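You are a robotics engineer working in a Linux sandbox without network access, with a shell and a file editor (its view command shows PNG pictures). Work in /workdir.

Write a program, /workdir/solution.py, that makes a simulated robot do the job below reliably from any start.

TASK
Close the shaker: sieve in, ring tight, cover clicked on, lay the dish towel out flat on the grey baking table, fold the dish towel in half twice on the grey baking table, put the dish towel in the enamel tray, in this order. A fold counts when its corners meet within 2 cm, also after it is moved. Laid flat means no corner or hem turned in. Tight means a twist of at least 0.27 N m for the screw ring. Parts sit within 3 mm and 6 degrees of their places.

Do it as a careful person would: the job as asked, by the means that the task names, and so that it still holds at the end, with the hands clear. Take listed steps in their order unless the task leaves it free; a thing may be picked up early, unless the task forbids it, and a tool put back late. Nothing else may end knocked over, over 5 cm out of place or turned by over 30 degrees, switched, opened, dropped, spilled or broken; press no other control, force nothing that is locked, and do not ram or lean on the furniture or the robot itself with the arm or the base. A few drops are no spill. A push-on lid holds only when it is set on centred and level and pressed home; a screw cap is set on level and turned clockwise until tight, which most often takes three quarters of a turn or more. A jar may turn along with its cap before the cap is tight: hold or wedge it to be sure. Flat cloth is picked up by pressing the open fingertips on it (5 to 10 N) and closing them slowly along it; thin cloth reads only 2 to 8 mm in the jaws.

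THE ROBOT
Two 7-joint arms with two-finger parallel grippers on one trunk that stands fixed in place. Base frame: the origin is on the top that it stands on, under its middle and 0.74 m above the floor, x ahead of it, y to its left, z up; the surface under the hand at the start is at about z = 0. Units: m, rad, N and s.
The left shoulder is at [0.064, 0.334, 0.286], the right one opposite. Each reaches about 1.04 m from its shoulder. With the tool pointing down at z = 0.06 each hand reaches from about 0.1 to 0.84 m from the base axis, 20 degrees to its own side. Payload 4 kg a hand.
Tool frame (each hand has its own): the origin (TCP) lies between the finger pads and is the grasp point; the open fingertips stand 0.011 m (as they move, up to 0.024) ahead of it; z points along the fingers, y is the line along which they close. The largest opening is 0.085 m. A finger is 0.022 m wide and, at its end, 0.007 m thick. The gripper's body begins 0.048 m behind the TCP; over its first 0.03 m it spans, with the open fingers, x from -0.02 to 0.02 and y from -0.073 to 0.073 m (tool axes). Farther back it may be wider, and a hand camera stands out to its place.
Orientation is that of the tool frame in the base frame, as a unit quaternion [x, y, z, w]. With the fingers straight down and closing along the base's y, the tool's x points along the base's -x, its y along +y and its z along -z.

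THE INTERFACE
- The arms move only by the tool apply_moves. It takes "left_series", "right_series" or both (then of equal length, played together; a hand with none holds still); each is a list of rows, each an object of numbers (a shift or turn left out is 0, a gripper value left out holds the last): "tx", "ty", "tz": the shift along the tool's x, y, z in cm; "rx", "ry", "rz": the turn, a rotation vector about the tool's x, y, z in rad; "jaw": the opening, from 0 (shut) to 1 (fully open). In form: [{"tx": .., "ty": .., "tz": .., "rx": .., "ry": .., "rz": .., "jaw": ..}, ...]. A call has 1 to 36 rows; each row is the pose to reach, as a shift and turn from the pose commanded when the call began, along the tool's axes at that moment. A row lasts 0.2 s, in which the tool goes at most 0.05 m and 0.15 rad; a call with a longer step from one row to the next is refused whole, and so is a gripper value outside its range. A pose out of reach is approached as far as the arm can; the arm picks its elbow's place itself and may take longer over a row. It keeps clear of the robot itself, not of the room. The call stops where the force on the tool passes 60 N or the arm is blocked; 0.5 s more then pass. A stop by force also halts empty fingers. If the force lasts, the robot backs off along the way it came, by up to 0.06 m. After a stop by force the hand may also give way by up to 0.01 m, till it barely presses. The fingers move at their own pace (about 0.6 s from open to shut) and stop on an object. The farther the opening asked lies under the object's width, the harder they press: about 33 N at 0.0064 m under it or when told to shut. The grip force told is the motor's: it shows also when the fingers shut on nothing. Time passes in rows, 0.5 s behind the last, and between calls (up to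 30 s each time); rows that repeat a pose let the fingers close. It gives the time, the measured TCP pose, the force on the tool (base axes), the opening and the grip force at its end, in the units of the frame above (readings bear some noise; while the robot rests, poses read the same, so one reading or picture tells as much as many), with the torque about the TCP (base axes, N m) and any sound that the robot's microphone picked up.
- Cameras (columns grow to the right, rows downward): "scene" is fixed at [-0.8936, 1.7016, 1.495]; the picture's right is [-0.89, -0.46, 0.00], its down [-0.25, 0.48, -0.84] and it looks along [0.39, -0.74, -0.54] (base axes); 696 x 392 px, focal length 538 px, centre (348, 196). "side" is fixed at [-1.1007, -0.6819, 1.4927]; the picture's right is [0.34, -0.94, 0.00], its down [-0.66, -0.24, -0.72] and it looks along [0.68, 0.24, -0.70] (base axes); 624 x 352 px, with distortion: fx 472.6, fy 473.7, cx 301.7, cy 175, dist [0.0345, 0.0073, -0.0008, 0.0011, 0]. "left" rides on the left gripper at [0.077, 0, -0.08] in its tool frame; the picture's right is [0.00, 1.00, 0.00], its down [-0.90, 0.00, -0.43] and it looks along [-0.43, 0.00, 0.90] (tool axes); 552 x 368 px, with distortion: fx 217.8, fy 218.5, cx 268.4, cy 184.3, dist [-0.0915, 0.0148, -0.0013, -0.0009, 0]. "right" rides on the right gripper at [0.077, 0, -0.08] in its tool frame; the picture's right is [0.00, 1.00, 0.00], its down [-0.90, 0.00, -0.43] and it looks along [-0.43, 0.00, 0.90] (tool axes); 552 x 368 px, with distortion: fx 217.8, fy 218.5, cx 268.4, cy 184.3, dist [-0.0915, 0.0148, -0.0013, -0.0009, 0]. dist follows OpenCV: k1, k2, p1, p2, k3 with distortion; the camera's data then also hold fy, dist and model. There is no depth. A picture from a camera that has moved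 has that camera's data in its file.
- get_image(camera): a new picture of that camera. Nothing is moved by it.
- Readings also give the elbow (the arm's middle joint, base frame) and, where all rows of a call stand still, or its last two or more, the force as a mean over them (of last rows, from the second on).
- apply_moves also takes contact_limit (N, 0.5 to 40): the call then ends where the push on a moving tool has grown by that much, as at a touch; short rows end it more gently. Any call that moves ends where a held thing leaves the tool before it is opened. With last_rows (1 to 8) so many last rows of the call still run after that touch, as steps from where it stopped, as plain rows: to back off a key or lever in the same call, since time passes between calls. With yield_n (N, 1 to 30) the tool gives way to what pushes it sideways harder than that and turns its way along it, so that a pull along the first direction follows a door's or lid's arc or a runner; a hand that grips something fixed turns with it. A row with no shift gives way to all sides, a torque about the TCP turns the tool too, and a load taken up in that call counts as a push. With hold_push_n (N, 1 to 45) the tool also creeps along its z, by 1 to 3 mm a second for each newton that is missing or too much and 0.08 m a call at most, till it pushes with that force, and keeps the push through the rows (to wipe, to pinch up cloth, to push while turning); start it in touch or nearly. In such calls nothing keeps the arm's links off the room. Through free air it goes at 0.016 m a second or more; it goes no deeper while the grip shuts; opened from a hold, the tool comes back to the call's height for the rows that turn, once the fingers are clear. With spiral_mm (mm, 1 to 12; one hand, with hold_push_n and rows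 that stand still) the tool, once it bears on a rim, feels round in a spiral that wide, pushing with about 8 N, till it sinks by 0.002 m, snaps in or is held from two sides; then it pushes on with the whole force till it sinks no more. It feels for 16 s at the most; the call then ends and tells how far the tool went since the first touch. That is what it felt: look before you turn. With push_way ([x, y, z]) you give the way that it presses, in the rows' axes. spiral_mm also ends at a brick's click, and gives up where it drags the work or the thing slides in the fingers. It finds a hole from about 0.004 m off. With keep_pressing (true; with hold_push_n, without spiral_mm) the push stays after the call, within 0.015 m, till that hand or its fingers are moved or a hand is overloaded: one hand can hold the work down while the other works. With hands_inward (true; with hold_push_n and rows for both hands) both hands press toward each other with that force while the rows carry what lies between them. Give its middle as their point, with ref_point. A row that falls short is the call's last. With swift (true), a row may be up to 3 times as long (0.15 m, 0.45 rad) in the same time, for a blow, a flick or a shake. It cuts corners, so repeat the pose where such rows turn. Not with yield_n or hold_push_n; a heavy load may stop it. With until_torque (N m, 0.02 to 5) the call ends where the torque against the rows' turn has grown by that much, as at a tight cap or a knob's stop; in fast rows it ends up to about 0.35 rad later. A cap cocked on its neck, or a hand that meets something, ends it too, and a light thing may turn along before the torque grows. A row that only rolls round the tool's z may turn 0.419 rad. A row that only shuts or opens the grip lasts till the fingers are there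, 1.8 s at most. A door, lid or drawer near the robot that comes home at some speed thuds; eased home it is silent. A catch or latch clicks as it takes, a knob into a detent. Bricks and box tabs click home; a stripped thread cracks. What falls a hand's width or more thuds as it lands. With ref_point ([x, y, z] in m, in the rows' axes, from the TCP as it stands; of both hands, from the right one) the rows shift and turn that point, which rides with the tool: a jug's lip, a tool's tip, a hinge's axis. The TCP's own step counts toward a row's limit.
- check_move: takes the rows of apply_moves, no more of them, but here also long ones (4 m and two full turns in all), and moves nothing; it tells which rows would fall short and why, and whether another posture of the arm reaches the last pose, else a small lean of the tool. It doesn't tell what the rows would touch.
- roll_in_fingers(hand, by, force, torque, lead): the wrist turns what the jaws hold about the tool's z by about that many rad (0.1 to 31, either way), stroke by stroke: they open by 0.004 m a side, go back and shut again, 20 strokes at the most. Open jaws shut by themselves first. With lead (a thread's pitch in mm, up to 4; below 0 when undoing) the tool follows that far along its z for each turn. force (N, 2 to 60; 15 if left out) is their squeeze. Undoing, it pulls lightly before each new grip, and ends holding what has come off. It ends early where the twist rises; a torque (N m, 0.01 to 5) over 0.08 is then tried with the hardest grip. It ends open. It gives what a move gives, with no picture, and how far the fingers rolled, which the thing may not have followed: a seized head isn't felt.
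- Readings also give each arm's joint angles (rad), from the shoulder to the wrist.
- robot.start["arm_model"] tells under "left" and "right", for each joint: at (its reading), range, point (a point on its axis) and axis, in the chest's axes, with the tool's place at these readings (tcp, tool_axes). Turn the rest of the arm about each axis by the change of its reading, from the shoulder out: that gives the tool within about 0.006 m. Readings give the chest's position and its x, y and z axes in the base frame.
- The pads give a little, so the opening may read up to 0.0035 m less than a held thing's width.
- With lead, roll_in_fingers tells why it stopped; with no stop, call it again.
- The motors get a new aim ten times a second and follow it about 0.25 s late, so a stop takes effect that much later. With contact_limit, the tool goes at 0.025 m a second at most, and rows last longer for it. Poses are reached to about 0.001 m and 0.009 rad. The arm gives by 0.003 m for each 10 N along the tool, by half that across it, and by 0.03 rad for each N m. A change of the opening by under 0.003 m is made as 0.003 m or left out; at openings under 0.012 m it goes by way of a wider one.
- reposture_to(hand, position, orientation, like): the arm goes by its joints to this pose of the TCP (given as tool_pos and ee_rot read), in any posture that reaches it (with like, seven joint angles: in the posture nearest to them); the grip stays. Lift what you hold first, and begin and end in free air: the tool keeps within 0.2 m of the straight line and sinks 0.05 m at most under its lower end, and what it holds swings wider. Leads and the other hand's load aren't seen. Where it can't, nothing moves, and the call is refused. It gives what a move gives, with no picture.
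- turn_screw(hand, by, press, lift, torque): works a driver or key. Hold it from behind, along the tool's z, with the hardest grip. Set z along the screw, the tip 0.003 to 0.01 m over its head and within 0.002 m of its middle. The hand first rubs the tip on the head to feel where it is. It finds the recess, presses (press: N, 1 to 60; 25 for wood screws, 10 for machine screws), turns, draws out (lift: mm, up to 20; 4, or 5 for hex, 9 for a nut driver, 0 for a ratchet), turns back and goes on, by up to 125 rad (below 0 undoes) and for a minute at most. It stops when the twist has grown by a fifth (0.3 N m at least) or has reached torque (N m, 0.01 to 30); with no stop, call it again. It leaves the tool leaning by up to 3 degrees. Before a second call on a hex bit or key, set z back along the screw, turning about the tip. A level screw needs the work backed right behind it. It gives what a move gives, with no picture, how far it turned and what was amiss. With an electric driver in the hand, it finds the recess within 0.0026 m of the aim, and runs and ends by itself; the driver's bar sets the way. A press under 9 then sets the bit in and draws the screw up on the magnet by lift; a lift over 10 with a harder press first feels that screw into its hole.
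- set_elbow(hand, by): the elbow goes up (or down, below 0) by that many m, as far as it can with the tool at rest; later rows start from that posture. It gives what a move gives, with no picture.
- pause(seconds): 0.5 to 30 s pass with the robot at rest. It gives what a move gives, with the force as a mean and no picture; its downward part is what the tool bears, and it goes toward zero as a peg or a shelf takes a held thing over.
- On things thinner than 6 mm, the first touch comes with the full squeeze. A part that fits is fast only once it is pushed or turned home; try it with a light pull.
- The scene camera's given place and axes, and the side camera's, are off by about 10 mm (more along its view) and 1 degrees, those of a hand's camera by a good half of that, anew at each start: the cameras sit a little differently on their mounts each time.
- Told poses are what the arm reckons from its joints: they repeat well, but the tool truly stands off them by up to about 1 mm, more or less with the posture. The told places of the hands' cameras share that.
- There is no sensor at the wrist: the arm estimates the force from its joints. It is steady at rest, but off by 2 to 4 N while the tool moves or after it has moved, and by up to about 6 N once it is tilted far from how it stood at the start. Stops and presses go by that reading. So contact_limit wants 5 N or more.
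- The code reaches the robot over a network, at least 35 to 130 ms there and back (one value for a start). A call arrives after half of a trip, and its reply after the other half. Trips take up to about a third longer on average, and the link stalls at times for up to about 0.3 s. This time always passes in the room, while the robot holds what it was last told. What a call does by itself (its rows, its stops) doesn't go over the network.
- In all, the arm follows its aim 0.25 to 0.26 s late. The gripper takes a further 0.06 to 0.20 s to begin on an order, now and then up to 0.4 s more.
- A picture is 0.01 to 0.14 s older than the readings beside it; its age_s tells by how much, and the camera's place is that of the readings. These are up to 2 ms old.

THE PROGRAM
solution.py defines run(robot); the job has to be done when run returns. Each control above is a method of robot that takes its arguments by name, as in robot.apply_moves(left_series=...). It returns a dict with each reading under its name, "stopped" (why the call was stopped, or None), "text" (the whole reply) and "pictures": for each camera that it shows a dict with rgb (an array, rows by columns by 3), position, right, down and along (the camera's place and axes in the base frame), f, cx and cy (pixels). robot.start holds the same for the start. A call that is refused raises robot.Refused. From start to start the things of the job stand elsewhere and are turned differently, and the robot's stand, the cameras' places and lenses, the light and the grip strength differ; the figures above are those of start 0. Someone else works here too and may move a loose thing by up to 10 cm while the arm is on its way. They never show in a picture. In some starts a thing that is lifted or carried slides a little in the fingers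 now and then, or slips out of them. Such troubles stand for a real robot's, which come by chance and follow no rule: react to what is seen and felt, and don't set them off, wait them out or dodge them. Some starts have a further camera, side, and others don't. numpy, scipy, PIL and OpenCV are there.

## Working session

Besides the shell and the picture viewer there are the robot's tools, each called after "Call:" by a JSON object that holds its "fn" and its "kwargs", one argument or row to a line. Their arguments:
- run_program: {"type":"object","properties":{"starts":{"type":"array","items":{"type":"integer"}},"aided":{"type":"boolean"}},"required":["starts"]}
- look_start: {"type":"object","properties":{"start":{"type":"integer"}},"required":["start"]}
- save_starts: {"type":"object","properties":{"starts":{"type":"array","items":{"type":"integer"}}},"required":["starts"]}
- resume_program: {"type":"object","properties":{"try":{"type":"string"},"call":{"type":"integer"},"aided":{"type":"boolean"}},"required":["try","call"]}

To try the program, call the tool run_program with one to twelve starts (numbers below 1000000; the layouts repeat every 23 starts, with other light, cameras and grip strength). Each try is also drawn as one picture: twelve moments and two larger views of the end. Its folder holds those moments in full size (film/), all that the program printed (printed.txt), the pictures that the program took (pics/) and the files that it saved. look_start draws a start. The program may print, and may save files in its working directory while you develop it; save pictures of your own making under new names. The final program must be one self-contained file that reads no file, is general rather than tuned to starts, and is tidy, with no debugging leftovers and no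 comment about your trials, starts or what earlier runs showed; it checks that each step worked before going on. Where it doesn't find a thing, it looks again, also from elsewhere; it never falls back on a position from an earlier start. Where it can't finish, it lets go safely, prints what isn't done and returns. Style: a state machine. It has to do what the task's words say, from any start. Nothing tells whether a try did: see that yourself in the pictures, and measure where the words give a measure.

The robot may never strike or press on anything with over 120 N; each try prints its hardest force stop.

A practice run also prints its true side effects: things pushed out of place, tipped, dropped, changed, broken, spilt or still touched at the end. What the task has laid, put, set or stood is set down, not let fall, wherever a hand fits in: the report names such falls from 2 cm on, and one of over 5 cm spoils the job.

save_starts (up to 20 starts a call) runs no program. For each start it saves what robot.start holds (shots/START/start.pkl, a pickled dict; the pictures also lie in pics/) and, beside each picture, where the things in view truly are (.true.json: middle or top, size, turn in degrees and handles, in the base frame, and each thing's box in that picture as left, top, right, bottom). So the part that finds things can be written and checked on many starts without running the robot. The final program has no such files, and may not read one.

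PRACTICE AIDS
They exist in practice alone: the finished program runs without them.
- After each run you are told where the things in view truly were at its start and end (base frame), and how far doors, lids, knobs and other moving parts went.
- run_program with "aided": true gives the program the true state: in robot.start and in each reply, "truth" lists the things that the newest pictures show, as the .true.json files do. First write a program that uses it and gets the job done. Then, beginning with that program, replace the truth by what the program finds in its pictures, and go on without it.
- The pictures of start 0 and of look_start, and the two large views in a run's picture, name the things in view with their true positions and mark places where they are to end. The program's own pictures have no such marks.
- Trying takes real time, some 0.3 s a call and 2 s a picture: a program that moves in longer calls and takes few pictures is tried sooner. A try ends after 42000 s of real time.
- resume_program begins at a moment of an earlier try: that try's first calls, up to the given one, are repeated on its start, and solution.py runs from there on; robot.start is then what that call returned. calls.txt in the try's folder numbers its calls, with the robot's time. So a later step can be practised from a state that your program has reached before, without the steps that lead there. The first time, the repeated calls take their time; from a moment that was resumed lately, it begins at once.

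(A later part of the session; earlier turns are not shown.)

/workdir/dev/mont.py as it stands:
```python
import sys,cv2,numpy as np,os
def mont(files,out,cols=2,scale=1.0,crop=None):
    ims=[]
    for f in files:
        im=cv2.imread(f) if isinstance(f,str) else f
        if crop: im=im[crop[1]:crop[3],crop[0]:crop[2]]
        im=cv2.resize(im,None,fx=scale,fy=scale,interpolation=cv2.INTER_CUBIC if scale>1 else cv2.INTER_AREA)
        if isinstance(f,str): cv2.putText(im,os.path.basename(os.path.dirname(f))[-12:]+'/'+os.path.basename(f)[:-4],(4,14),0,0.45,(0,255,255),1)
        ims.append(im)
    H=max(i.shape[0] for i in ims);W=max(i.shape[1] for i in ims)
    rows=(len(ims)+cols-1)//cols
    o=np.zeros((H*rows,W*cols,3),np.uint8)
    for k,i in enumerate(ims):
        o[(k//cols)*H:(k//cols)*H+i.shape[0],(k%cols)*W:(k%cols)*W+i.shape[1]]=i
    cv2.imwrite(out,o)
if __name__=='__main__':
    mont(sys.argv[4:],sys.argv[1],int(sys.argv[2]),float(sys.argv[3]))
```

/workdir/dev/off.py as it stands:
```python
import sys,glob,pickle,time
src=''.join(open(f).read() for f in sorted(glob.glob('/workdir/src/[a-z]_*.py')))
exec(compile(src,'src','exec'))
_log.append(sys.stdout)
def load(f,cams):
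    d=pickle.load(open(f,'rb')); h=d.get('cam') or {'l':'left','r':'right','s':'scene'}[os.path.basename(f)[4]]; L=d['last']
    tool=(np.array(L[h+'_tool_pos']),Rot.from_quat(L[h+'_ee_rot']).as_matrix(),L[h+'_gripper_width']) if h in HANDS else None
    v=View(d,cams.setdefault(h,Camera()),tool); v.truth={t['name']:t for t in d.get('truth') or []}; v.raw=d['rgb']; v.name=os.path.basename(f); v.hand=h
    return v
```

```bash
cd /workdir; cat src/e_sight.py; cat runs/058_start6/calls.txt | tail -60
```

```text
# ---------------------------------------------------------------- seeing the towel and the tray

LONG, SHORT = 0.49, 0.337       # the towel's sides
Tip = collections.namedtuple('Tip', 'place out angle')


def disc(radius):
    return cv2.getStructuringElement(cv2.MORPH_ELLIPSE, (2 * radius + 1,) * 2)


def dye(view):
    """How much of the towel's red each pixel shows; wood and enamel, which are yellow too, show none."""
    return view.redness - np.maximum(view.yellowness, 0) * 0.8


class Plan:
    """Views joined into a map of a level plane, with a pixel to the millimetre (rows along x, columns along y)."""

    def __init__(self, views, centre, reach, solids=(), height=0.002):
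        self.origin = vec(centre[0] - reach[0], centre[1] - reach[1], height)
        cells = np.moveaxis(np.mgrid[:int(2000 * reach[0]), :int(2000 * reach[1])], 0, -1)
        points = self.world(cells)
        self.dye, self.level, self.yellow, best = (np.zeros(cells.shape[:2], np.float32) for _ in range(4))
        for view in views:
            coarse = view.project(self.world(np.moveaxis(np.mgrid[1.5:len(cells):4, 1.5:cells.shape[1]:4], 0, -1)))
            pixels = cv2.resize(coarse.astype(np.float32), None, fx=4, fy=4)[:len(cells), :cells.shape[1]]
            pixels = np.pad(pixels, [(0, n - m) for n, m in zip(cells.shape, pixels.shape)], 'edge')
            sharpness = (sample(view.clear(solids, 4), pixels) > 0.99) * (view.place[2] - height) / norm(points - view.place) ** 3
            better = sharpness > best
            for target, image in ((self.dye, dye(view)), (self.level, view.level), (self.yellow, view.yellowness)):
                target[better] = sample(image, pixels)[better]
            best = np.maximum(best, sharpness)
        self.seen = best > 0

    def world(self, cells):
        return self.origin + np.concatenate([cells * 0.001, np.zeros(np.shape(cells)[:-1] + (1,))], axis=-1)

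    def at(self, image, points):
        return sample(image.astype(np.float32), (points - self.origin)[..., 1::-1] * 1000)

    def grain(self, points, way):
        """How well the checks round these points run along and across a direction, from -1 to 1."""
        smooth = cv2.GaussianBlur(self.dye, (0, 0), 1.5)
        slope = (cv2.Sobel(smooth, -1, 0, 1) + 1j * cv2.Sobel(smooth, -1, 1, 0)) * np.exp(-1j * heading(way))
        power = np.abs(slope) ** 2 * cv2.erode(self.seen.astype(np.uint8), disc(5))
        fit, misfit = (self.at(cv2.blur(power * wave(4 * np.angle(slope)), (36, 36)), points) for wave in (np.cos, np.sin))
        return fit / (np.hypot(fit, misfit) + 1e-3)

    def towel(self):
        """The cells that the towel covers: its checks, with the pale stripes between them closed."""
        dyed = self.dye > np.maximum(0.1, 0.45 * cv2.dilate(self.dye, disc(3)))
        dyed = cv2.morphologyEx(dyed.astype(np.uint8), cv2.MORPH_OPEN, np.ones((3, 3)))
        dyed &= cv2.dilate((self.dye > 0.45).astype(np.uint8), disc(16))
        patches = blobs(cv2.morphologyEx(dyed, cv2.MORPH_CLOSE, disc(9)), 6000)
        if not patches:
            raise Failed('the towel is not in view')
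        return patches[0]


class Outline:
    """The edge of the towel on a plan, as points in order round it."""

    def __init__(self, plan):
        self.plan, self.mask = plan, plan.towel()
        cells = max(cv2.findContours(self.mask.astype(np.uint8), cv2.RETR_EXTERNAL, cv2.CHAIN_APPROX_NONE)[0], key=len)
        self.area, cells = cv2.contourArea(cells) * 1e-6, cells[:, 0, ::-1]
        self.points = plan.world(cells) * [1, 1, 0]
        self.true = cv2.erode(plan.seen.astype(np.uint8), disc(4), borderValue=0)[tuple(cells.T)] > 0
        self.centre = plan.world(np.argwhere(self.mask).mean(axis=0)) * [1, 1, 0]

    def line(self, start, end):
        """The straight piece of edge near a stretch: a point on it, and its direction."""
        along = unit(end - start)
        offsets = self.points[self.true] - start
        near = (0 < offsets @ along) & (offsets @ along < norm(end - start)) & (np.abs(offsets @ np.cross(Z, along)) < 0.02)
        if near.sum() < 25:
            raise Failed("the towel's edge is not in view")
        dx, dy, x, y = cv2.fitLine((offsets[near, :2] * 1000).astype(np.float32), cv2.DIST_L1, 0, 0.01, 0.01).ravel()
        return start + vec(x, y, 0) / 1000, vec(dx, dy, 0) * np.sign(vec(dx, dy, 0) @ along)

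    def corner(self, tip, first, second, stretch):
        """Where the edges that leave a tip in about these directions meet, as judged from a stretch of them."""
        for _ in range(2):
            (p, first), (q, second) = (self.line(tip + way * stretch[0], tip + way * stretch[1]) for way in (first, second))
            if abs(first @ second) > 0.9:
                raise Failed('the towel has no corner there')
            tip = p + first * np.linalg.solve(np.c_[first[:2], -second[:2]], (q - p)[:2])[0]
        return tip

    def tips(self):
        """Where the outline comes to a point: the place, the way it points and its angle."""
        ring, found = gaussian_filter1d(self.points, 3, axis=0, mode='wrap'), []
        back, ahead = (unit(np.roll(ring, shift, axis=0) - ring) for shift in (26, -26))
        angles, out = np.arccos(np.clip((back * ahead).sum(axis=1), -1, 1)), -unit(back + ahead)
        convex = self.plan.at(self.mask, ring - out * 0.01) > self.plan.at(self.mask, ring + out * 0.01)
        angles[~convex | ~minimum_filter1d(self.true, 21, mode='wrap')] = PI
        for i in np.flatnonzero((angles == minimum_filter1d(angles, 51, mode='wrap')) & (angles < 2.5)):
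            found.append(Tip(self.points[i], out[i], angles[i]))
        return found

    def long_hem(self, usable=bool):
        """The two tips that are likeliest to be the ends of an uncovered long hem; None if there are none."""
        found = []
        for first, second in itertools.combinations(filter(usable, self.tips()), 2):
            way, length = second.place - first.place, norm(second.place - first.place)
            if LONG - 0.075 < length < LONG + 0.025:
                line, inside = first.place + np.linspace(0.08, 0.92, 16)[:, None] * way, unit(np.cross(Z, way))
                inside *= np.sign(inside @ (self.centre - first.place))
                straight = self.plan.grain(line + inside * 0.028, way).mean()
                bare = 1 - self.plan.at(self.mask, line - inside * 0.02).mean()
                blunt = sum(max(0, tip.angle - 1.75) for tip in (first, second))
                found.append((straight + 0.5 * bare - blunt - 6 * abs(length - LONG), first, second))
                say('hem', first.place, second.place, 'len %.3f straight %.2f bare %.2f blunt %.2f -> %.2f' % (length, straight, bare, blunt, found[-1][0]))  # DEV
        score, *ends = max(found, key=lambda hem: hem[0], default=[0])
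        return ends if score > 0.25 else None

    def corners(self, stretch):
        """The corners of a four-sided towel, anticlockwise, beginning with a long side that runs toward +y or +x."""
        centre, size, angle = cv2.minAreaRect((self.points[:, :2] * 1000).astype(np.float32))
        along = turned(Z * (math.radians(angle) + PI / 2 * (size[1] > size[0])))[:, 0]
        along *= np.sign(along @ (0.5, 1, 0))
        across = np.cross(Z, along)
        return np.array([self.corner((vec(*centre, 0) + along * a * max(size) / 2 + across * b * min(size) / 2) / 1000,
                                     -along * a, -across * b, stretch) for a, b in ((-1, -1), (1, -1), (1, 1), (-1, 1))])

    def bluntness(self, corners):
        return np.array([norm(self.points - corner).min() for corner in corners])

    def rectangle(self, long, short, slack, stretch=(0.022, 0.11)):
        """The corners, if the towel is a straight-sided rectangle of this size within the slack; else None."""
        try:
            corners = self.corners(stretch)
        except Failed:
            return None
        sides = np.roll(corners, -1, axis=0) - corners
        points = self.points[self.true & (norm(self.points[:, None] - corners).min(axis=1) > 0.05)]
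        bulge = np.abs(np.einsum('psk,sk->ps', points[:, None] - corners, unit(np.cross(Z, sides)))).min(axis=1).max()
        skew = abs(norm(corners[0] - corners[2]) - norm(corners[1] - corners[3]))
        say('RECT', mm(corners[:, :2]), 'sides', mm(norm(sides)), 'bulge', mm(bulge), 'skew', mm(skew), 'blunt', mm(self.bluntness(corners)))  # DEV
        return corners if max(*np.abs(norm(sides) - (long, short) * 2), bulge, skew / 2) < slack else None

    def middle(self, start, end):
        """The point of the edge halfway between two corners."""
        halfway = (start + end) / 2
        point, along = self.line(halfway - unit(end - start) * 0.07, halfway + unit(end - start) * 0.07)
        return point + along * ((halfway - point) @ along)


class Tray:
    """The enamel tray, found as a rectangle of its size that is creamier than the table."""

    HALF, RIM = vec(0.155, 0.125), 0.028

    def __init__(self, views):
        plan, cell = Plan(views, (0.2, -0.62), (0.264, 0.3), height=self.RIM), 3
        cream = np.clip((cv2.blur(plan.yellow, (5, 5)) - np.percentile(plan.yellow[plan.seen], 40)) / 0.025 - 1, -1, 1)
        votes = (cream * (plan.seen & ~cv2.dilate((plan.dye > 0.15).astype(np.uint8), disc(12)).astype(bool)))[::cell, ::cell]
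        grid, fits = np.moveaxis(np.mgrid[-80:81, -80:81], 0, -1) * cell * 0.001, []
        for yaw in np.radians(np.arange(-90, 90, 2)):
            beyond = (np.abs(grid @ turned(Z * yaw)[:2, :2]) - self.HALF).max(axis=-1)
            band = (np.clip(-beyond / 0.002, -1, 1) * (np.abs(beyond) < 0.03)).astype(np.float32)
            score = cv2.filter2D(votes, -1, band, borderType=cv2.BORDER_CONSTANT) / np.abs(band).sum()
            fits.append((score.max(), yaw, np.array(np.unravel_index(score.argmax(), score.shape))))
        score, yaw, place = max(fits, key=lambda fit: fit[0])
        self.centre, self.axes = plan.world(place * cell) * [1, 1, 0], turned(Z * yaw)
        say('TRAY', self.centre, round(math.degrees(yaw)), float(score))  # DEV
        if score < 0.45:
            raise Failed('the tray is not in view')

    def beyond(self, points):
        """How far points lie outside the rim (below 0: inside)."""
        return (np.abs((points - self.centre) @ self.axes)[..., :2] - self.HALF).max(axis=-1)


def red_patch(view, solids=()):
    """Where the towel lies as one view shows it, as points of the table; None if it does not show."""
    red = cv2.morphologyEx(((dye(view) > 0.45) * view.clear(solids)).astype(np.uint8), cv2.MORPH_OPEN, np.ones((2, 2)))
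    for patch in blobs(cv2.morphologyEx(red, cv2.MORPH_CLOSE, disc(6)), 300)[:2]:
        points = view.on_plane(pixels_of(patch), 0.02) * [1, 1, 0]
        x, y, _ = np.median(points, axis=0)
        if -0.07 < x < WALL_X and WALL_Y < y < 0.47:
            return points
    return None
229 406.4 s apply_moves
230 409.3 s apply_moves
231 409.4 s get_image
232 409.6 s get_image
233 414.8 s apply_moves
234 415.8 s apply_moves
235 417.6 s apply_moves
236 417.7 s get_image
237 417.8 s get_image
238 419.5 s apply_moves
239 420.6 s apply_moves
240 420.8 s get_image
241 420.9 s get_image
242 421.9 s apply_moves
243 425.8 s apply_moves
244 427.1 s apply_moves
245 428.9 s apply_moves
246 429.0 s get_image
247 429.1 s get_image
248 430.8 s apply_moves
249 431.8 s apply_moves
250 431.9 s get_image
251 432.0 s get_image
252 434.5 s apply_moves
253 434.6 s get_image
254 434.8 s get_image
255 438.7 s apply_moves
256 439.6 s apply_moves
257 440.6 s apply_moves
258 444.6 s apply_moves
259 444.7 s get_image
260 444.9 s get_image
261 448.2 s apply_moves
262 448.3 s get_image
263 451.7 s apply_moves
264 451.9 s get_image
265 452.9 s apply_moves
266 454.1 s apply_moves
267 454.9 s apply_moves
268 459.1 s apply_moves
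269 459.2 s get_image
270 459.4 s get_image
271 462.9 s apply_moves
272 467.1 s apply_moves
273 468.2 s apply_moves
274 472.5 s apply_moves
275 472.6 s get_image
276 472.8 s get_image
277 477.8 s apply_moves
278 477.9 s get_image
279 481.7 s apply_moves
280 481.9 s get_image
281 482.9 s apply_moves
282 484.5 s apply_moves
283 489.3 s apply_moves
284 489.4 s get_image
285 494.4 s apply_moves
286 494.6 s get_image
287 494.7 s get_image
288 496.1 s apply_moves
```

```bash
cd /workdir; grep -n "" runs/058_start6/log.txt | sed -n '95,220p' | cut -c1-220; ls runs/058_start6 | tail -60
```

```text
95:82 apply t=454.9(1) l [0.6006, 0.2685, 0.1027] F[1.9, -0.7, -0.9] w0.0252 g0
96:83 apply t=459.1(7) l [0.4904, 0.18, 0.2805] F[-0.6, -1.3, 0.8] w0.0847 g0 r [0.4887, -0.18, 0.2798] F[0.6, 1.5, -0.1] w0.0847 g0
97:84 pic p084l
98:85 pic p085r
99:GAPS survey (275 38 3) (276 40 1) (619 40 2) (613 32 23) 01:3 32:23 03:338 12:343 02:344 13:337 0.51
100:RECT [[277, 33], [623, 27], [625, 271], [279, 273]] sides [346, 244, 346, 240] bulge 7 skew 1 blunt [6, 0, 0, 0]
101:STATE second fold call 85 t 459.1
102:86 apply t=462.9(7) l [0.4703, 0.2182, 0.2804] F[1.4, -2.1, 0.1] w0.0799 g0
103:87 apply t=467.1(7) l [0.4515, 0.2551, 0.0785] F[-0.2, -0.5, 0.5] w0.0799 g0 r [0.4501, 0.0465, 0.0782] F[0.9, 1.6, -2.0] w0.0799 g0
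104:88 apply t=468.2(4) l [0.4529, 0.2557, 0.0183] F[0.2, -1.8, 2.3] w0.0799 g0 r [0.4503, 0.0459, 0.0181] F[0.4, -0.2, 0.1] w0.0799 g0
105:89 apply t=472.5(54) l [0.4516, 0.2557, 0.0258] F[-1.1, -3.4, 10.7] w0.0052 g28 r [0.4509, 0.0488, 0.0267] F[0.6, 0.3, 9.4] w0.0044 g42
106:GAPS shut (313 38 3) (313 41 1) (586 43 1) (581 39 23) 01:3 32:22 03:268 12:273 02:273 13:268 0.4
107:92 apply t=477.8(70) l [0.3151, 0.1762, 0.2023] F[0.8, -2.2, 2.5] w0.0037 g42 r [0.5204, 0.197, 0.1969] F[-0.2, -0.3, -1.1] w0.0044 g41
108:GAPS apex (532 191 36) (526 197 34) (503 196 37) (501 232 48) 01:8 32:37 03:52 12:23 02:29 13:45 0.08
109:94 apply t=481.7(58) l [0.3393, -0.0709, 0.0313] F[0.2, -1.7, 1.5] w0.0037 g42 r [0.5443, -0.0493, 0.0306] F[-0.6, 0.5, -0.3] w0.0044 g42
110:GAPS landed (544 92 4) (536 102 2) (516 102 6) (517 95 27) 01:12 32:22 03:35 12:20 02:29 13:32 0.25
111:96 apply t=482.9(14) l [0.3386, -0.0713, 0.035] F[0.2, -0.3, 0.7] w0.0248 g0 r [0.5436, -0.0496, 0.0346] F[0.3, -1.0, -1.7] w0.0255 g0
112:97 apply t=484.5(15) l [0.3426, -0.1002, 0.097] F[-1.2, -2.1, 2.2] w0.0248 g0 r [0.5485, -0.0788, 0.0967] F[1.0, 1.3, -1.7] w0.0255 g0
113:STATE find tray call 97 t 484.5
114:98 apply t=489.3(13) l [0.4898, 0.1792, 0.2802] F[2.4, -4.0, 1.1] w0.0851 g0 r [0.2018, -0.6305, 0.3103] F[1.1, 1.2, 0.6] w0.0851 g0
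115:99 pic p099r
116:TRAY [0.134, -0.656, 0.0] 20 0.7591
117:STATE inspect quarter call 99 t 489.3
118:100 apply t=494.4(12) l [0.4898, 0.1804, 0.2805] F[2.4, -2.1, 2.7] w0.0851 g0 r [0.4912, -0.1825, 0.2779] F[0.8, 2.5, -1.1] w0.0851 g0
119:101 pic p101l
120:102 pic p102r
121:GAPS survey (543 92 4) (536 103 2) (515 102 6) (517 96 25) 01:13 32:20 03:33 12:21 02:29 13:30 0.27
122:RECT [[323, -101], [556, -63], [545, 103], [282, 65]] sides [236, 167, 266, 171] bulge 6 skew 1 blunt [2, 1, 11, 24]
123:FAILED inspect quarter the corners do not meet
124:103 apply t=496.1(4) l [0.4898, 0.1803, 0.2805] F[2.4, -2.1, 2.8] w0.0403 g0 r [0.4911, -0.1824, 0.278] F[0.9, 2.5, -1.1] w0.0400 g0
125:STATE inspect call 103 t 496.1
p041llaid.png
p042r.pkl
p042rlaid.png
p046l.pkl
p046l.png
p047map.png
p047r.pkl
p047r.png
p051l.pkl
p051lwipe.png
p052r.pkl
p052rwipe.png
p055l.pkl
p055lwiped.png
p056r.pkl
p056rwiped.png
p061l.pkl
p061lwipe.png
p062r.pkl
p062rwipe.png
p065l.pkl
p065lwiped.png
p066r.pkl
p066rwiped.png
p068l.pkl
p068l.png
p069map.png
p069r.pkl
p069r.png
p074l.pkl
p074lshut.png
p075r.pkl
p075rshut.png
p077r.pkl
p077rapex.png
p079r.pkl
p079rlanded.png
p084l.pkl
p084l.png
p085map.png
p085r.pkl
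p085r.png
p090l.pkl
p090lshut.png
p091r.pkl
p091rshut.png
p093r.pkl
p093rapex.png
p095r.pkl
p095rlanded.png
p099r.pkl
p099r.png
p101l.pkl
p101l.png
p102map.png
p102r.pkl
p102r.png
pics
printed.txt
solution.py
```

```bash
cd /workdir/runs/058_start6; python3 ../../dev/mont.py /tmp/m.png 3 0.84 p084l.png p085r.png p085map.png p090lshut.png p091rshut.png p093rapex.png p095rlanded.png p101l.png p102r.png; sed -n 80,95p log.txt | cut -c1-200
```

```text
RECT [[640, -267], [665, 225], [321, 233], [303, -251]] sides [492, 344, 485, 337] bulge 5 skew 4 blunt [1, 6, 0, 3]
RECT [[643, -268], [660, 225], [316, 235], [300, -252]] sides [493, 344, 487, 343] bulge 10 skew 2 blunt [3, 3, 6, 7]
STATE first fold call 69 t 434.5
70 apply t=438.7(7) l [0.6001, -0.0211, 0.0855] F[0.3, -3.7, 0.3] w0.0462 g0 r [0.3345, -0.0095, 0.0839] F[2.2, 1.4, 0.3] w0.0462 g0
71 apply t=439.6(1) l [0.6428, -0.0221, 0.0856] F[-1.2, -2.7, 2.0] w0.0462 g0 r [0.3348, -0.0094, 0.0828] F[1.1, 1.9, 2.2] w0.0462 g0
72 apply t=440.6(3) l [0.6425, -0.0202, 0.0253] F[0.9, -2.8, 2.4] w0.0462 g0 r [0.3348, -0.0097, 0.0238] F[2.2, 1.6, -0.2] w0.0462 g0
73 apply t=444.6(34) l [0.6458, -0.0236, 0.0267] F[-2.3, -3.2, 10.9] w0.0022 g42 r [0.3361, -0.009, 0.0259] F[2.6, 0.1, 10.1] w0.0022 g41
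GAPS shut (301 -230 1) (323 217 1) (666 198 4) (639 -248 18) 01:447 32:447 03:338 12:343 02:562 13:562 0.92
76 apply t=448.2(30) l [0.6108, -0.0594, 0.2759] F[-0.2, -1.5, 2.0] w0.0022 g41 r [0.3004, -0.0566, 0.2805] F[1.0, 1.4, -1.5] w0.0022 g42
GAPS apex (274 -67 30) (275 -54 26) (616 -53 22) (600 -87 26) 01:13 32:37 03:326 12:341 02:342 13:326 0.04
78 apply t=451.7(29) l [0.6107, 0.2589, 0.0373] F[-0.1, -2.9, 2.9] w0.0022 g41 r [0.3009, 0.262, 0.0363] F[1.4, 0.0, 0.9] w0.0022 g41
GAPS landed (275 38 3) (276 40 1) (619 40 2) (613 32 23) 01:3 32:23 03:338 12:343 02:344 13:337 0.49
80 apply t=452.9(7) l [0.611, 0.2589, 0.036] F[0.2, -3.1, 2.3] w0.0252 g0 r [0.3002, 0.2613, 0.0376] F[1.5, -0.2, -0.6] w0.0252 g0
81 apply t=454.1(5) l [0.6107, 0.2689, 0.1034] F[1.2, -3.0, 1.7] w0.0252 g0 r [0.3019, 0.2713, 0.1041] F[0.9, 1.5, -0.4] w0.0252 g0
STATE inspect half call 81 t 454.1
82 apply t=454.9(1) l [0.6006, 0.2685, 0.1027] F[1.9, -0.7, -0.9] w0.0252 g0
```

View /tmp/m.png

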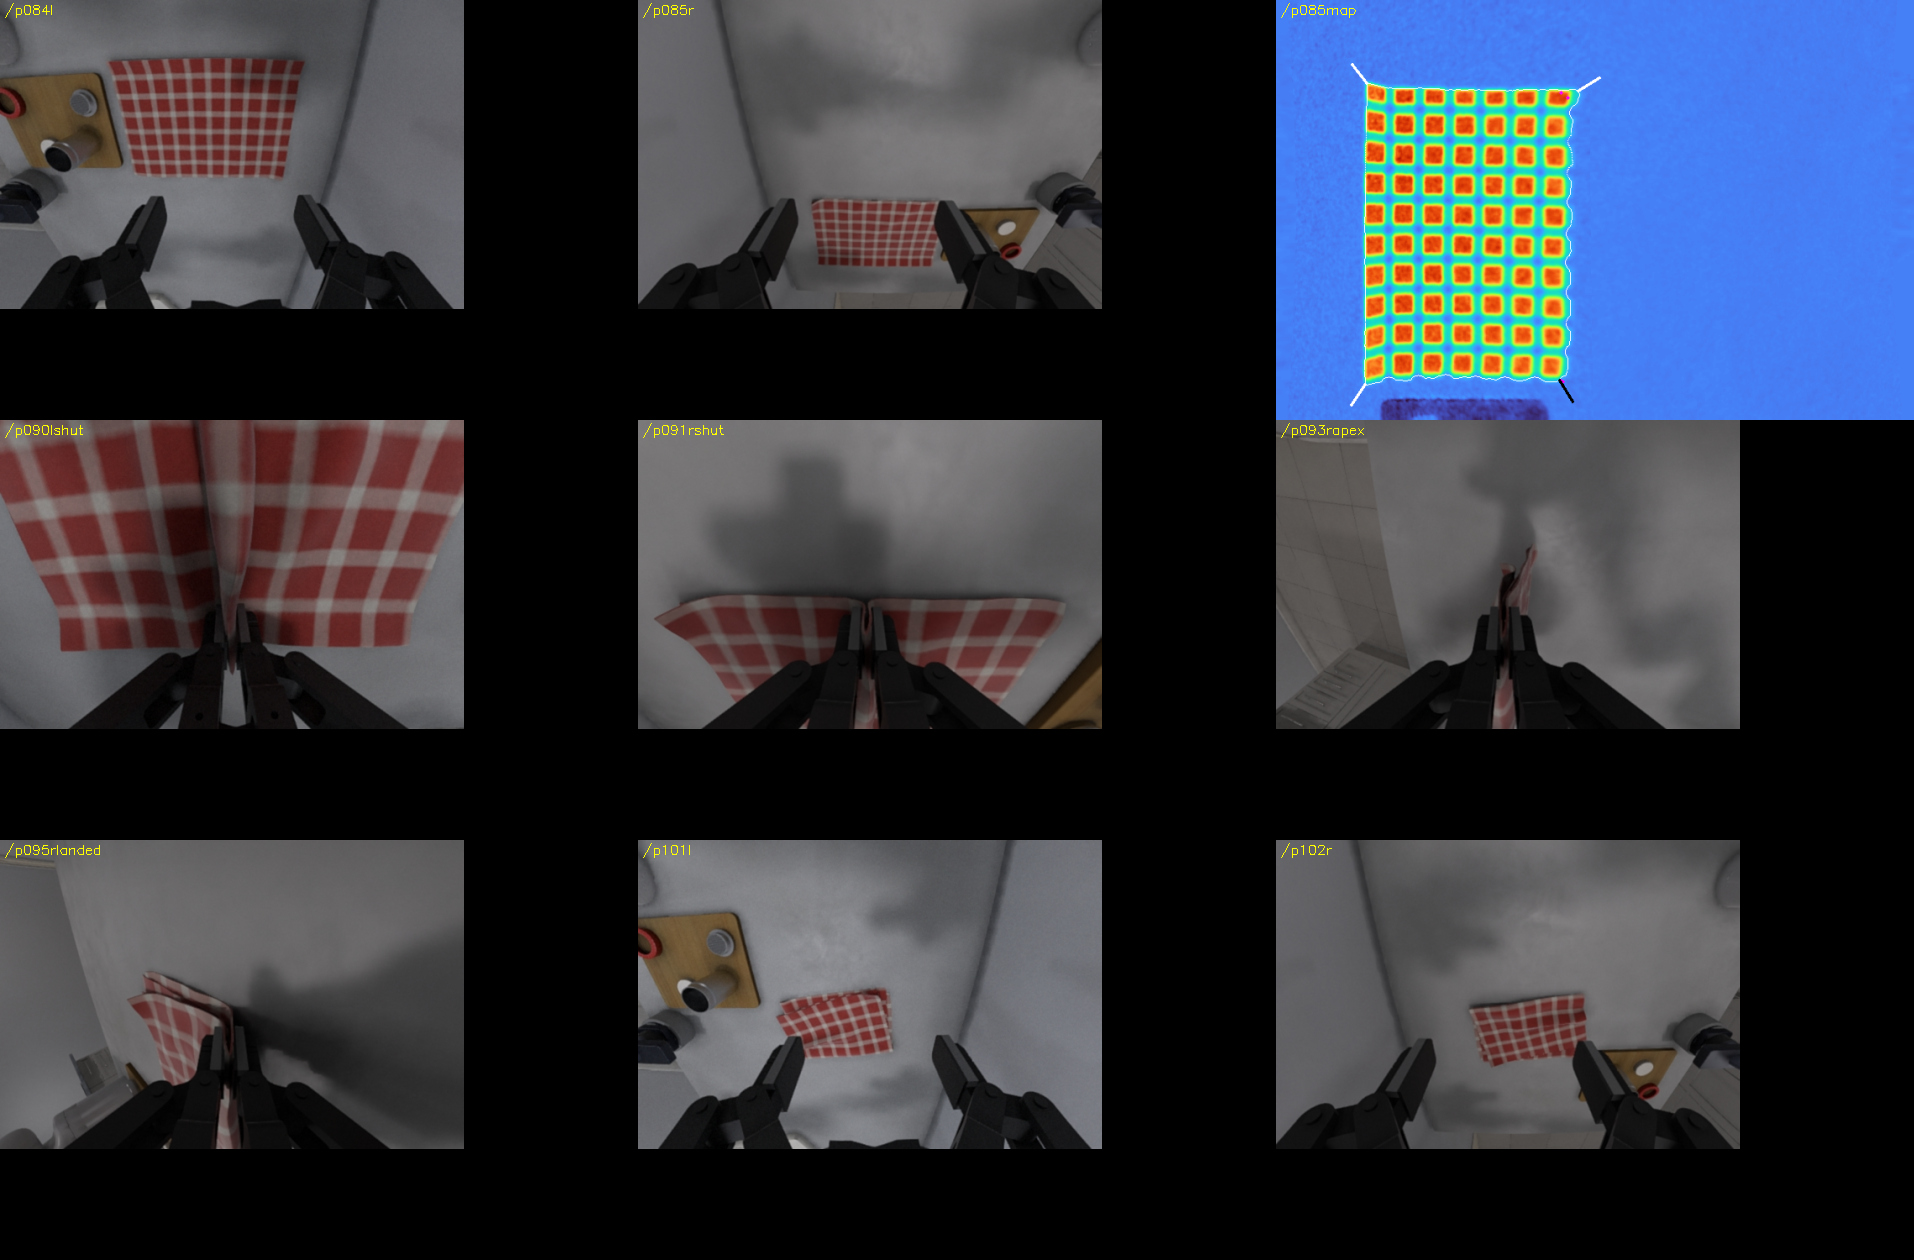

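```bash
cd /workdir; for r in 057_start3 057_start6 058_start6; do echo $r; grep -E "GAPS (survey|laid|wiped)|STATE|FAILED" runs/$r/log.txt | cut -c1-140; done; cat dev/dry.py; cat /tmp/t2.py
```

```text
057_start3
STATE turn to towel call 0 t 0.0
STATE untangle call 3 t 17.3
GAPS survey (227 -292 1) (125 -169 1) (30 -140 3) (232 -243 26) 01:159 32:227 03:55 12:99 02:248 13:132 0.15
GAPS survey (484 -468 1) (526 -68 1) (379 42 1) (499 -257 1) 01:402 32:322 03:211 12:183 02:520 13:190 0.33
GAPS survey (465 -180 1) (446 63 15) (467 387 23) (402 -69 6) 01:244 32:460 03:127 12:324 02:567 13:139 0.38
GAPS laid (634 -274 15) (601 -50 5) (633 275 11) (587 -194 22) 01:226 32:471 03:93 12:326 02:549 13:145 0.31
STATE inspect call 46 t 88.6
GAPS survey (605 -304 1) (599 -58 4) (630 267 1) (585 -201 3) 01:246 32:470 03:104 12:326 02:571 13:143 0.35
STATE spread call 50 t 91.8
FAILED spread stopped in row 9 (left hand): the held thing left the tool; the commanded pose is now the measured one
STATE inspect call 63 t 114.0
GAPS survey (484 -334 11) (544 -101 4) (564 166 1) (456 -304 1) 01:240 32:482 03:42 12:267 02:506 13:221 0.29
STATE spread call 66 t 119.0
GAPS laid (573 -292 12) (626 195 1) (326 238 20) (324 -224 1) 01:489 32:462 03:258 12:303 02:584 13:516 0.91
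STATE inspect call 79 t 138.4
GAPS survey (571 -291 12) (626 195 1) (294 240 12) (298 -215 1) 01:489 32:455 03:283 12:335 02:598 13:525 0.96
STATE spread call 82 t 141.2
GAPS laid (656 -239 25) (665 233 18) (351 257 7) (371 -210 1) 01:472 32:467 03:287 12:315 02:582 13:531 0.93
STATE inspect call 96 t 163.5
GAPS survey (691 -236 9) (684 245 8) (351 258 7) (371 -210 1) 01:481 32:468 03:321 12:333 02:599 13:552 0.99
STATE smooth call 100 t 170.2
FAILED smooth a pose was out of reach
STATE inspect call 105 t 180.5
GAPS survey (691 -236 9) (684 245 8) (351 258 7) (371 -210 1) 01:481 32:468 03:321 12:333 02:599 13:552 0.99
STATE smooth call 109 t 187.0
FAILED smooth a pose was out of reach
FAILED letting go a pose was out of reach
STATE inspect call 115 t 197.1
GAPS survey (691 -236 9) (684 245 8) (351 258 7) (371 -210 1) 01:481 32:468 03:321 12:333 02:599 13:552 0.99
STATE smooth call 119 t 202.8
FAILED smooth a pose was out of reach
STATE inspect call 124 t 213.3
GAPS survey (691 -236 9) (684 245 8) (351 258 7) (371 -210 1) 01:481 32:468 03:321 12:333 02:599 13:552 0.99
STATE smooth call 128 t 219.8
FAILED smooth a pose was out of reach
FAILED letting go a pose was out of reach
STATE inspect call 134 t 230.7
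GAPS survey (691 -236 9) (684 245 8) (351 258 7) (371 -210 1) 01:481 32:468 03:321 12:333 02:599 13:552 0.99
STATE smooth call 138 t 236.4
FAILED smooth a pose was out of reach
FAILED letting go a pose was out of reach
STATE inspect call 144 t 246.6
GAPS survey (691 -236 9) (684 245 8) (351 258 7) (371 -210 1) 01:481 32:468 03:321 12:333 02:599 13:552 0.99
STATE smooth call 148 t 253.8
FAILED smooth a pose was out of reach
FAILED letting go a pose was out of reach
STATE inspect call 154 t 263.6
GAPS survey (691 -236 9) (684 245 8) (351 258 7) (371 -210 1) 01:481 32:468 03:321 12:333 02:599 13:552 0.99
STATE smooth call 158 t 269.7
FAILED smooth a pose was out of reach
FAILED letting go a pose was out of reach
STATE inspect call 164 t 279.8
GAPS survey (691 -236 9) (684 245 8) (351 258 7) (371 -210 1) 01:481 32:468 03:321 12:333 02:599 13:552 0.99
STATE smooth call 168 t 285.7
FAILED smooth a pose was out of reach
FAILED letting go a pose was out of reach
STATE inspect call 174 t 295.8
GAPS survey (691 -236 9) (684 245 8) (351 258 7) (371 -210 1) 01:481 32:468 03:321 12:333 02:599 13:552 0.99
STATE smooth call 178 t 301.9
057_start6
STATE turn to towel call 0 t 0.0
STATE untangle call 3 t 16.9
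GAPS survey (221 -309 1) (120 -196 1) (20 -173 2) (231 -275 44) 01:151 32:238 03:55 12:102 02:242 13:142 0.15
FAILED untangle the right hand does not hold the towel
STATE inspect call 17 t 42.4
FAILED inspect the towel is not in view
STATE untangle call 21 t 46.8
GAPS survey (217 -310 6) (120 -196 1) (22 -174 4) (227 -286 3) 01:149 32:233 03:26 12:100 02:237 13:139 0.15
GAPS survey (469 -366 29) (526 -113 1) (483 42 1) (472 -274 1) 01:260 32:316 03:96 12:160 02:409 13:169 0.31
GAPS survey (453 -136 9) (559 179 1) (411 369 1) (483 -38 7) 01:332 32:413 03:102 12:240 02:506 13:230 0.36
GAPS laid (634 -268 16) (519 109 1) (574 270 7) (442 -102 1) 01:394 32:394 03:254 12:170 02:541 13:224 0.5
STATE inspect call 58 t 117.8
GAPS survey (624 -352 1) (537 49 1) (607 179 5) (445 -120 3) 01:410 32:340 03:293 12:147 02:531 13:192 0.53
STATE untangle call 62 t 121.2
FAILED untangle the right hand would come too near the furniture
STATE inspect call 73 t 139.2
GAPS survey (629 -361 10) (537 49 1) (607 179 5) (442 -131 3) 01:420 32:351 03:296 12:147 02:540 13:203 0.56
STATE untangle call 77 t 143.8
GAPS survey (448 -100 4) (450 120 4) (471 414 49) (414 10 7) 01:220 32:410 03:115 12:298 02:516 13:115 0.38
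GAPS survey (470 -386 28) (403 53 1) (491 170 16) (509 -197 1) 01:444 32:367 03:194 12:147 02:556 13:271 0.41
GAPS laid (632 -277 16) (519 172 1) (624 298 37) (455 -96 2) 01:463 32:430 03:253 12:167 02:575 13:275 0.45
STATE inspect call 119 t 218.1
GAPS survey (665 -283 19) (519 172 1) (644 303 25) (455 -96 2) 01:478 32:442 03:281 12:182 02:586 13:275 0.46
STATE spread call 123 t 221.4
GAPS laid (652 -257 24) (567 189 9) (503 300 4) (458 -140 2) 01:454 32:442 03:227 12:128 02:576 13:346 0.65
STATE inspect call 138 t 249.6
GAPS survey (672 -239 23) (564 195 6) (502 306 4) (458 -140 2) 01:447 32:448 03:236 12:127 02:571 13:351 0.71
STATE spread call 142 t 255.7
GAPS laid (616 -275 1) (636 210 1) (323 233 22) (324 -220 1) 01:485 32:453 03:297 12:314 02:586 13:531 0.95
STATE inspect call 155 t 276.7
GAPS survey (616 -274 1) (636 210 1) (297 237 7) (327 -226 1) 01:484 32:464 03:292 12:340 02:602 13:534 0.97
STATE spread call 158 t 279.3
FAILED spread the fingers did not get the right layers
STATE inspect call 167 t 293.1
GAPS survey (617 -275 1) (638 212 1) (301 231 7) (334 -222 1) 01:487 32:454 03:287 12:337 02:596 13:529 0.97
STATE spread call 171 t 298.9
GAPS laid (660 -235 14) (655 242 16) (327 225 2) (389 -228 1) 01:477 32:457 03:271 12:328 02:568 13:540 0.95
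STATE inspect call 185 t 324.7
058_start6
STATE inspect call 0 t 324.7
GAPS survey (685 -251 1) (670 236 8) (330 225 2) (389 -228 1) 01:487 32:456 03:296 12:340 02:593 13:542 0.98
STATE smooth call 6 t 353.6
GAPS wiped (690 -253 1) (670 236 8) (330 225 2) (389 -228 1) 01:489 32:456 03:302 12:340 02:598 13:542 0.98
GAPS wiped (661 -292 1) (649 199 8) (309 192 2) (372 -260 1) 01:491 32:456 03:290 12:340 02:598 13:536 0.99
STATE inspect call 26 t 378.1
GAPS survey (661 -292 1) (649 199 8) (309 192 2) (372 -260 1) 01:491 32:456 03:290 12:340 02:598 13:536 0.99
STATE spread call 29 t 380.9
GAPS laid (322 -238 13) (324 238 16) (659 227 4) (607 -237 30) 01:476 32:467 03:285 12:335 02:574 13:553 0.97
STATE inspect call 44 t 406.4
GAPS survey (298 -247 1) (315 240 1) (658 227 4) (607 -237 30) 01:487 32:467 03:310 12:343 02:595 13:560 0.99
STATE smooth call 47 t 409.3
GAPS wiped (298 -249 1) (317 238 1) (659 225 4) (636 -265 20) 01:487 32:490 03:338 12:342 02:595 13:595 1.0
GAPS wiped (298 -250 1) (317 238 1) (659 225 4) (637 -266 19) 01:488 32:491 03:339 12:342 02:596 13:597 1.0
STATE inspect call 66 t 431.8
GAPS survey (298 -250 1) (317 238 1) (659 225 4) (637 -266 19) 01:488 32:491 03:339 12:342 02:596 13:597 1.0
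STATE first fold call 69 t 434.5
STATE inspect half call 81 t 454.1
GAPS survey (275 38 3) (276 40 1) (619 40 2) (613 32 23) 01:3 32:23 03:338 12:343 02:344 13:337 0.51
STATE second fold call 85 t 459.1
STATE find tray call 97 t 484.5
STATE inspect quarter call 99 t 489.3
GAPS survey (543 92 4) (536 103 2) (515 102 6) (517 96 25) 01:13 32:20 03:33 12:21 02:29 13:30 0.27
FAILED inspect quarter the corners do not meet
STATE inspect call 103 t 496.1
exec(open('/workdir/dev/off.py').read())
np.set_printoptions(precision=3,suppress=True)
def snap(*a,**k): pass
def draw(*a,**k): pass
def gaps(*a,**k): pass
QUIET=[True]
_say=say
def say(*a):
    if not QUIET[0]: _say(*a)
class Fake:
    class Refused(Exception): pass
    def __init__(s):
        s.start=pickle.load(open('/workdir/shots/0/start.pkl','rb')); s.ch={h:Chain(s.start,h) for h in HANDS}
        s.q={h:np.array(s.start[h+'_joint angles']) for h in HANDS}; s.pose={h:s.ch[h].forward(s.q[h]) for h in HANDS}; s.w={h:0.085 for h in HANDS}; s.t=0; s.notes=[]; s.near=9; s.room=9; s.margin=9; s.where=None
    def reply(s,text='',stopped=None):
        d={'time':s.t,'text':text,'stopped':stopped}
        for h in HANDS: d.update({h+'_tool_pos':s.pose[h][0].tolist(),h+'_ee_rot':Rot.from_matrix(s.pose[h][1]).as_quat().tolist(),h+'_gripper_width':max(s.w[h],0.004),h+'_force':[0,0,0],h+'_gripper_force':0,h+'_joint angles':s.q[h].tolist()})
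        return d
    def track(s,h,q,p,R):
        c=s.ch[h]
        for it in range(12):
            ax=np.eye(3); sh=np.zeros(3); A=[];P=[]
            for pt,a,st in zip(c.points,c.axes,turned(c.axes*(q-c.at)[:,None])):
                A.append(ax@a); P.append(ax@pt+sh); sh,ax=sh+ax@(pt-st@pt),ax@st
            tp,tR=ax@c.tcp+sh,ax@c.tool; e=np.r_[p-tp,0.3*Rot.from_matrix(R@tR.T).as_rotvec()]
            if norm(e)<3e-4 and it: break
            J=np.r_[np.cross(A,tp-np.array(P)).T,0.3*np.array(A).T]
            free=np.ones(7)
            for _ in range(2):
                Jf=J*free; Jp=Jf.T@np.linalg.inv(Jf@Jf.T+1e-4*np.eye(6)); dq=Jp@e
                if not it:
                    x=(q-c.range.mean(axis=1))/(np.ptp(c.range,axis=1)/2); dq+=free*((np.eye(7)-Jp@Jf)@(-0.1*x**7-0.03*q*[0,0,1,0,0,0,0]))
                bad=(q+dq<c.range[:,0]+0.02)|(q+dq>c.range[:,1]-0.02)
                if not bad.any(): break
                free[bad]=0
            q=np.clip(q+dq,c.range[:,0]+0.02,c.range[:,1]-0.02)
        return q,norm(e)
    def rows(s,h,rows):
        p0,R0=s.pose[h]
        return [(p0+R0@vec(*[r.get(k,0) for k in('tx','ty','tz')])/100,R0@turned(vec(*[r.get(k,0) for k in('rx','ry','rz')])),r.get('jaw')) for r in rows]
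    def apply_moves(s,**k):
        R={h:s.rows(h,k[h+'_series']) for h in HANDS if h+'_series' in k}; n=len(next(iter(R.values()))); text=''
        for i in range(n):
            for h in R:
                p,r,j=R[h][i]
                if norm(p-s.pose[h][0])>0.0501 or norm(Rot.from_matrix(r.T@s.pose[h][1]).as_rotvec())>0.1501: s.notes.append(('step',h))
                s.q[h],e=s.track(h,s.q[h],p,r); s.pose[h]=p,r
                if j is not None: s.w[h]=j*OPEN
                m=np.minimum(s.q[h]-s.ch[h].range[:,0],s.ch[h].range[:,1]-s.q[h]); s.where=(h[0],int(m.argmin()+1),p.round(2).tolist()) if m.min()<s.margin else s.where; s.margin=min(s.margin,m.min()); s.room=min(s.room,room_clearance(p,r))
                if s.q[h][5]<0.35 and not any(n[0]=='flip' for n in s.notes): s.notes.append(('flip',h,p.round(2).tolist(),s.q[h].round(2).tolist()))
                if e>0.003 and not text: s.notes.append(('reach',h,p.round(2).tolist(),'j%d'%(m.argmin()+1),round(m.min(),2))); text='x'
            (a,ra),(b,rb)=[hand_spheres(*s.pose[h],s.w[h]) for h in HANDS]; d=(norm(a[:,None]-b)-ra[:,None]-rb).min()
            if d<s.near: s.near,s.nw=d,(round(s.t+0.2*i,1),[s.pose[h][0].round(2).tolist() for h in HANDS])
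        s.t+=0.2*n+0.5; return s.reply()
    def check_move(s,**k): return {'text':''}
    def reposture_to(s,hand,position,orientation,like):
        s.q[hand]=np.array(like); s.pose[hand]=np.array(position),Rot.from_quat(orientation).as_matrix(); return s.reply()
    def report(s): return 't=%.0f hands %.3f %s room %.3f joint %.2f %s %s'%(s.t,s.near,s.nw if s.near<0.04 else '',s.room,s.margin,s.where,s.notes)
def dry(cls):
    f=Fake(); arms=Arms(f); t=cls(arms,None,Board(vec(0.135,0.16,0,0.1,0.125)),[]); t.take_posture(); f.near=f.room=f.margin=9; return f,arms,t
def rect(centre,yaw,L=LONG,S=SHORT):
    R=turned(Z*yaw); return np.array([vec(*centre,0)+R@vec(a*S/2,b*L/2,0) for a,b in((1,-1),(1,1),(-1,1),(-1,-1))]),[unit(R@vec(a,b,0)) for a,b in((1,-1),(1,1),(-1,1),(-1,-1))]
exec(open('/workdir/dev/dry.py').read())
import traceback
class O:
    def middle(s,a,b): return (a+b)/2
def tr(e): print('  ',e,[l.name+':%d'%l.lineno for l in traceback.extract_tb(e.__traceback__)][1:])
for centre,yaw in (((0.475,0),0),((0.51,-0.01),0.05),((0.46,0.05),-0.1),((0.5,-0.05),0.1),((0.524,0),0),((0.45,0),0)):
    f,arms,t=dry(Spreading); c,o=rect(centre,yaw)
    try: t.smooth(c,np.zeros(4)+0.01); t.approach(t.SURVEY)
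    except Failed as e: tr(e)
    print('smooth',centre,f.report())
    f,arms,t=dry(Folding)
    try: t.first_fold(O(),c); t.approach(t.SURVEY)
    except Failed as e: tr(e)
    print('fold1',centre,f.report())
for centre,yaw in (((0.46,0.14),0),((0.47,0.14),0.08),((0.45,0.14),-0.08)):
    f,arms,t=dry(Folding); c,o=rect(centre,yaw-PI/2,SHORT,LONG/2)
    try: t.second_fold(O(),c); t.approach({**t.SURVEY,'right':t.OVER_TRAY[0]}); t.approach(t.SURVEY)
    except Failed as e: tr(e)
    print('fold2',centre,f.report())
```

```bash
cd /workdir/runs/058_start6; python3 - <<'E'
import cv2,numpy as np
def crop(f,x0,y0,x1,y1,s):
    im=cv2.imread(f)[y0:y1,x0:x1]; im=cv2.resize(im,None,fx=s,fy=s,interpolation=cv2.INTER_CUBIC); return np.clip(im*1.6,0,255).astype(np.uint8)
a=crop('p101l.png',150,160,320,280,4); b=crop('p102r.png',215,165,385,285,4)
c=crop('p090lshut.png',106,120,446,360,2); d=crop('p085r.png',190,215,360,335,4)
cv2.imwrite('/tmp/m.png',np.vstack([np.hstack([a,b]),np.hstack([c,d])]))
E
cd /workdir; for r in 040 041 043 044; do echo $r; grep -E "GAPS|w0.00[2-9]" runs/${r}_*/log.txt | cut -c1-170 | tail -14; done
```

```text
040
3 apply t=125.7(25) l [0.4484, -0.034, 0.0268] F[-1.1, -0.5, 10.4] w0.0045 g32 r [0.4473, -0.2321, 0.0258] F[0.5, -1.6, 9.0] w0.0040 g32
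GAPS after2 (578 -11 1) (569 -4 1) (312 -7 2) (332 -31 1) 01:11 32:31 03:246 12:257 02:266 13:238 0.39
6 apply t=128.2(17) l [0.2881, -0.0192, 0.1986] F[0.5, 0.4, 0.5] w0.0045 g32 r [0.2888, -0.2199, 0.2002] F[0.0, 0.9, 0.0] w0.0040 g32
GAPS apex2 (296 0 37) (301 3 41) (275 5 38) (293 -12 45) 01:7 32:25 03:14 12:26 02:21 13:17 0.06
041
3 apply t=125.6(20) l [0.4483, -0.0349, 0.0268] F[-0.5, -0.1, 10.3] w0.0048 g20 r [0.4471, -0.2321, 0.0259] F[1.2, -1.3, 9.3] w0.0045 g21
GAPS after2 (577 -12 1) (568 -4 1) (312 -8 2) (331 -32 1) 01:12 32:30 03:246 12:256 02:265 13:238 0.39
6 apply t=128.8(19) l [0.289, -0.0192, 0.1969] F[-0.3, -0.3, -0.3] w0.0048 g20 r [0.2901, -0.2197, 0.2004] F[-0.3, 1.3, -0.1] w0.0045 g20
GAPS apex2 (296 0 35) (298 1 39) (273 4 36) (293 -13 43) 01:4 32:27 03:15 12:25 02:23 13:15 0.06
8 apply t=131.4(19) l [0.527, -0.0213, 0.0377] F[-0.5, -1.2, 4.2] w0.0048 g21 r [0.5279, -0.2192, 0.035] F[-2.0, 1.1, -0.5] w0.0045 g20
GAPS end2 (394 2 1) (406 4 1) (387 4 8) (391 -6 3) 01:12 32:11 03:8 12:20 02:10 13:18 0.23
GAPS free2 (394 2 1) (406 4 1) (387 3 9) (391 -6 3) 01:12 32:11 03:8 12:20 02:10 13:18 0.26
GAPS top2 (394 2 1) (406 4 1) (387 3 9) (391 -6 3) 01:12 32:11 03:8 12:20 02:10 13:18 0.26
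GAPS after3 (393 -1 1) (405 1 1) (386 -1 9) (390 -9 2) 01:12 32:11 03:8 12:20 02:10 13:18 0.26
043
3 apply t=111.7(38) l [0.6196, -0.0135, 0.0261] F[-0.3, 0.7, 11.2] w0.0024 g32 r [0.3128, -0.0029, 0.0256] F[0.3, 1.1, 8.9] w0.0056 g4
GAPS after1 (630 -242 1) (642 210 1) (302 228 1) (293 -216 12) 01:452 32:444 03:338 12:340 02:573 13:550 0.92
5 apply t=114.6(14) l [0.6106, -0.0703, 0.2755] F[-1.0, 1.9, 1.1] w0.0024 g33 r [0.3062, -0.0696, 0.2793] F[-0.1, 0.3, 0.0] w0.0024 g32
GAPS apex1 (631 -72 19) (622 -67 20) (282 -68 24) (297 -85 33) 01:10 32:24 03:334 12:340 02:349 13:325 0.06
7 apply t=117.7(15) l [0.6119, 0.2261, 0.0359] F[0.0, 0.2, 1.1] w0.0024 g32 r [0.3047, 0.2288, 0.0382] F[-1.1, 0.3, 3.2] w0.0024 g32
GAPS end1 (630 -5 2) (624 4 1) (279 13 1) (291 7 12) 01:10 32:17 03:339 12:345 02:351 13:333 0.49
GAPS top1 (630 -5 2) (624 4 1) (280 13 1) (291 7 12) 01:10 32:16 03:339 12:344 02:350 13:333 0.5
16 apply t=129.6(29) l [0.4661, 0.2325, 0.0263] F[-0.3, 0.5, 9.6] w0.0035 g33 r [0.4595, 0.0252, 0.0263] F[-1.0, 0.5, 10.1] w0.0040 g32
GAPS after2 (593 -7 2) (590 2 1) (320 5 1) (332 4 13) 01:9 32:17 03:261 12:270 02:273 13:258 0.41
18 apply t=134.0(32) l [0.3569, 0.1719, 0.2002] F[0.3, 0.9, 0.2] w0.0035 g32 r [0.5578, 0.1361, 0.1976] F[-0.6, 0.8, -0.8] w0.0040 g33
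GAPS apex2 (589 145 37) (578 141 36) (586 138 34) (572 106 50) 01:11 32:38 03:44 12:8 02:8 13:38 0.07
20 apply t=137.0(23) l [0.3151, -0.0589, 0.0306] F[-1.1, 1.9, 1.2] w0.0032 g33 r [0.5182, -0.0938, 0.0315] F[-1.6, 1.2, 1.0] w0.0040 g33
GAPS end2 (572 52 3) (565 54 3) (572 54 1) (547 20 1) 01:7 32:42 03:40 12:7 02:2 13:38 0.25
GAPS top2 (571 53 3) (565 54 3) (572 54 1) (547 20 1) 01:6 32:42 03:40 12:7 02:2 13:38 0.26
044
3 apply t=133.8(57) l [0.4659, 0.2328, 0.0262] F[-1.2, 1.0, 10.3] w0.0040 g8 r [0.4594, 0.0245, 0.0263] F[-1.7, -1.4, 10.9] w0.0040 g32
GAPS after2 (594 -7 2) (590 2 1) (321 6 1) (332 5 13) 01:9 32:16 03:262 12:269 02:273 13:258 0.4
5 apply t=138.6(32) l [0.3269, 0.1398, 0.1998] F[0.7, 1.1, -0.6] w0.0040 g8 r [0.531, 0.1698, 0.1967] F[-0.5, 0.1, 0.9] w0.0040 g32
GAPS apex2 (554 190 36) (547 186 36) (553 184 33) (554 152 49) 01:8 32:35 03:40 12:7 02:6 13:37 0.06
7 apply t=141.3(20) l [0.3598, -0.089, 0.0322] F[0.6, 0.9, 2.3] w0.0040 g7 r [0.5656, -0.0597, 0.0328] F[-2.1, 1.8, 0.6] w0.0040 g32
GAPS end2 (570 95 4) (565 94 3) (570 97 1) (561 62 1) 01:5 32:36 03:34 12:6 02:3 13:32 0.24
```

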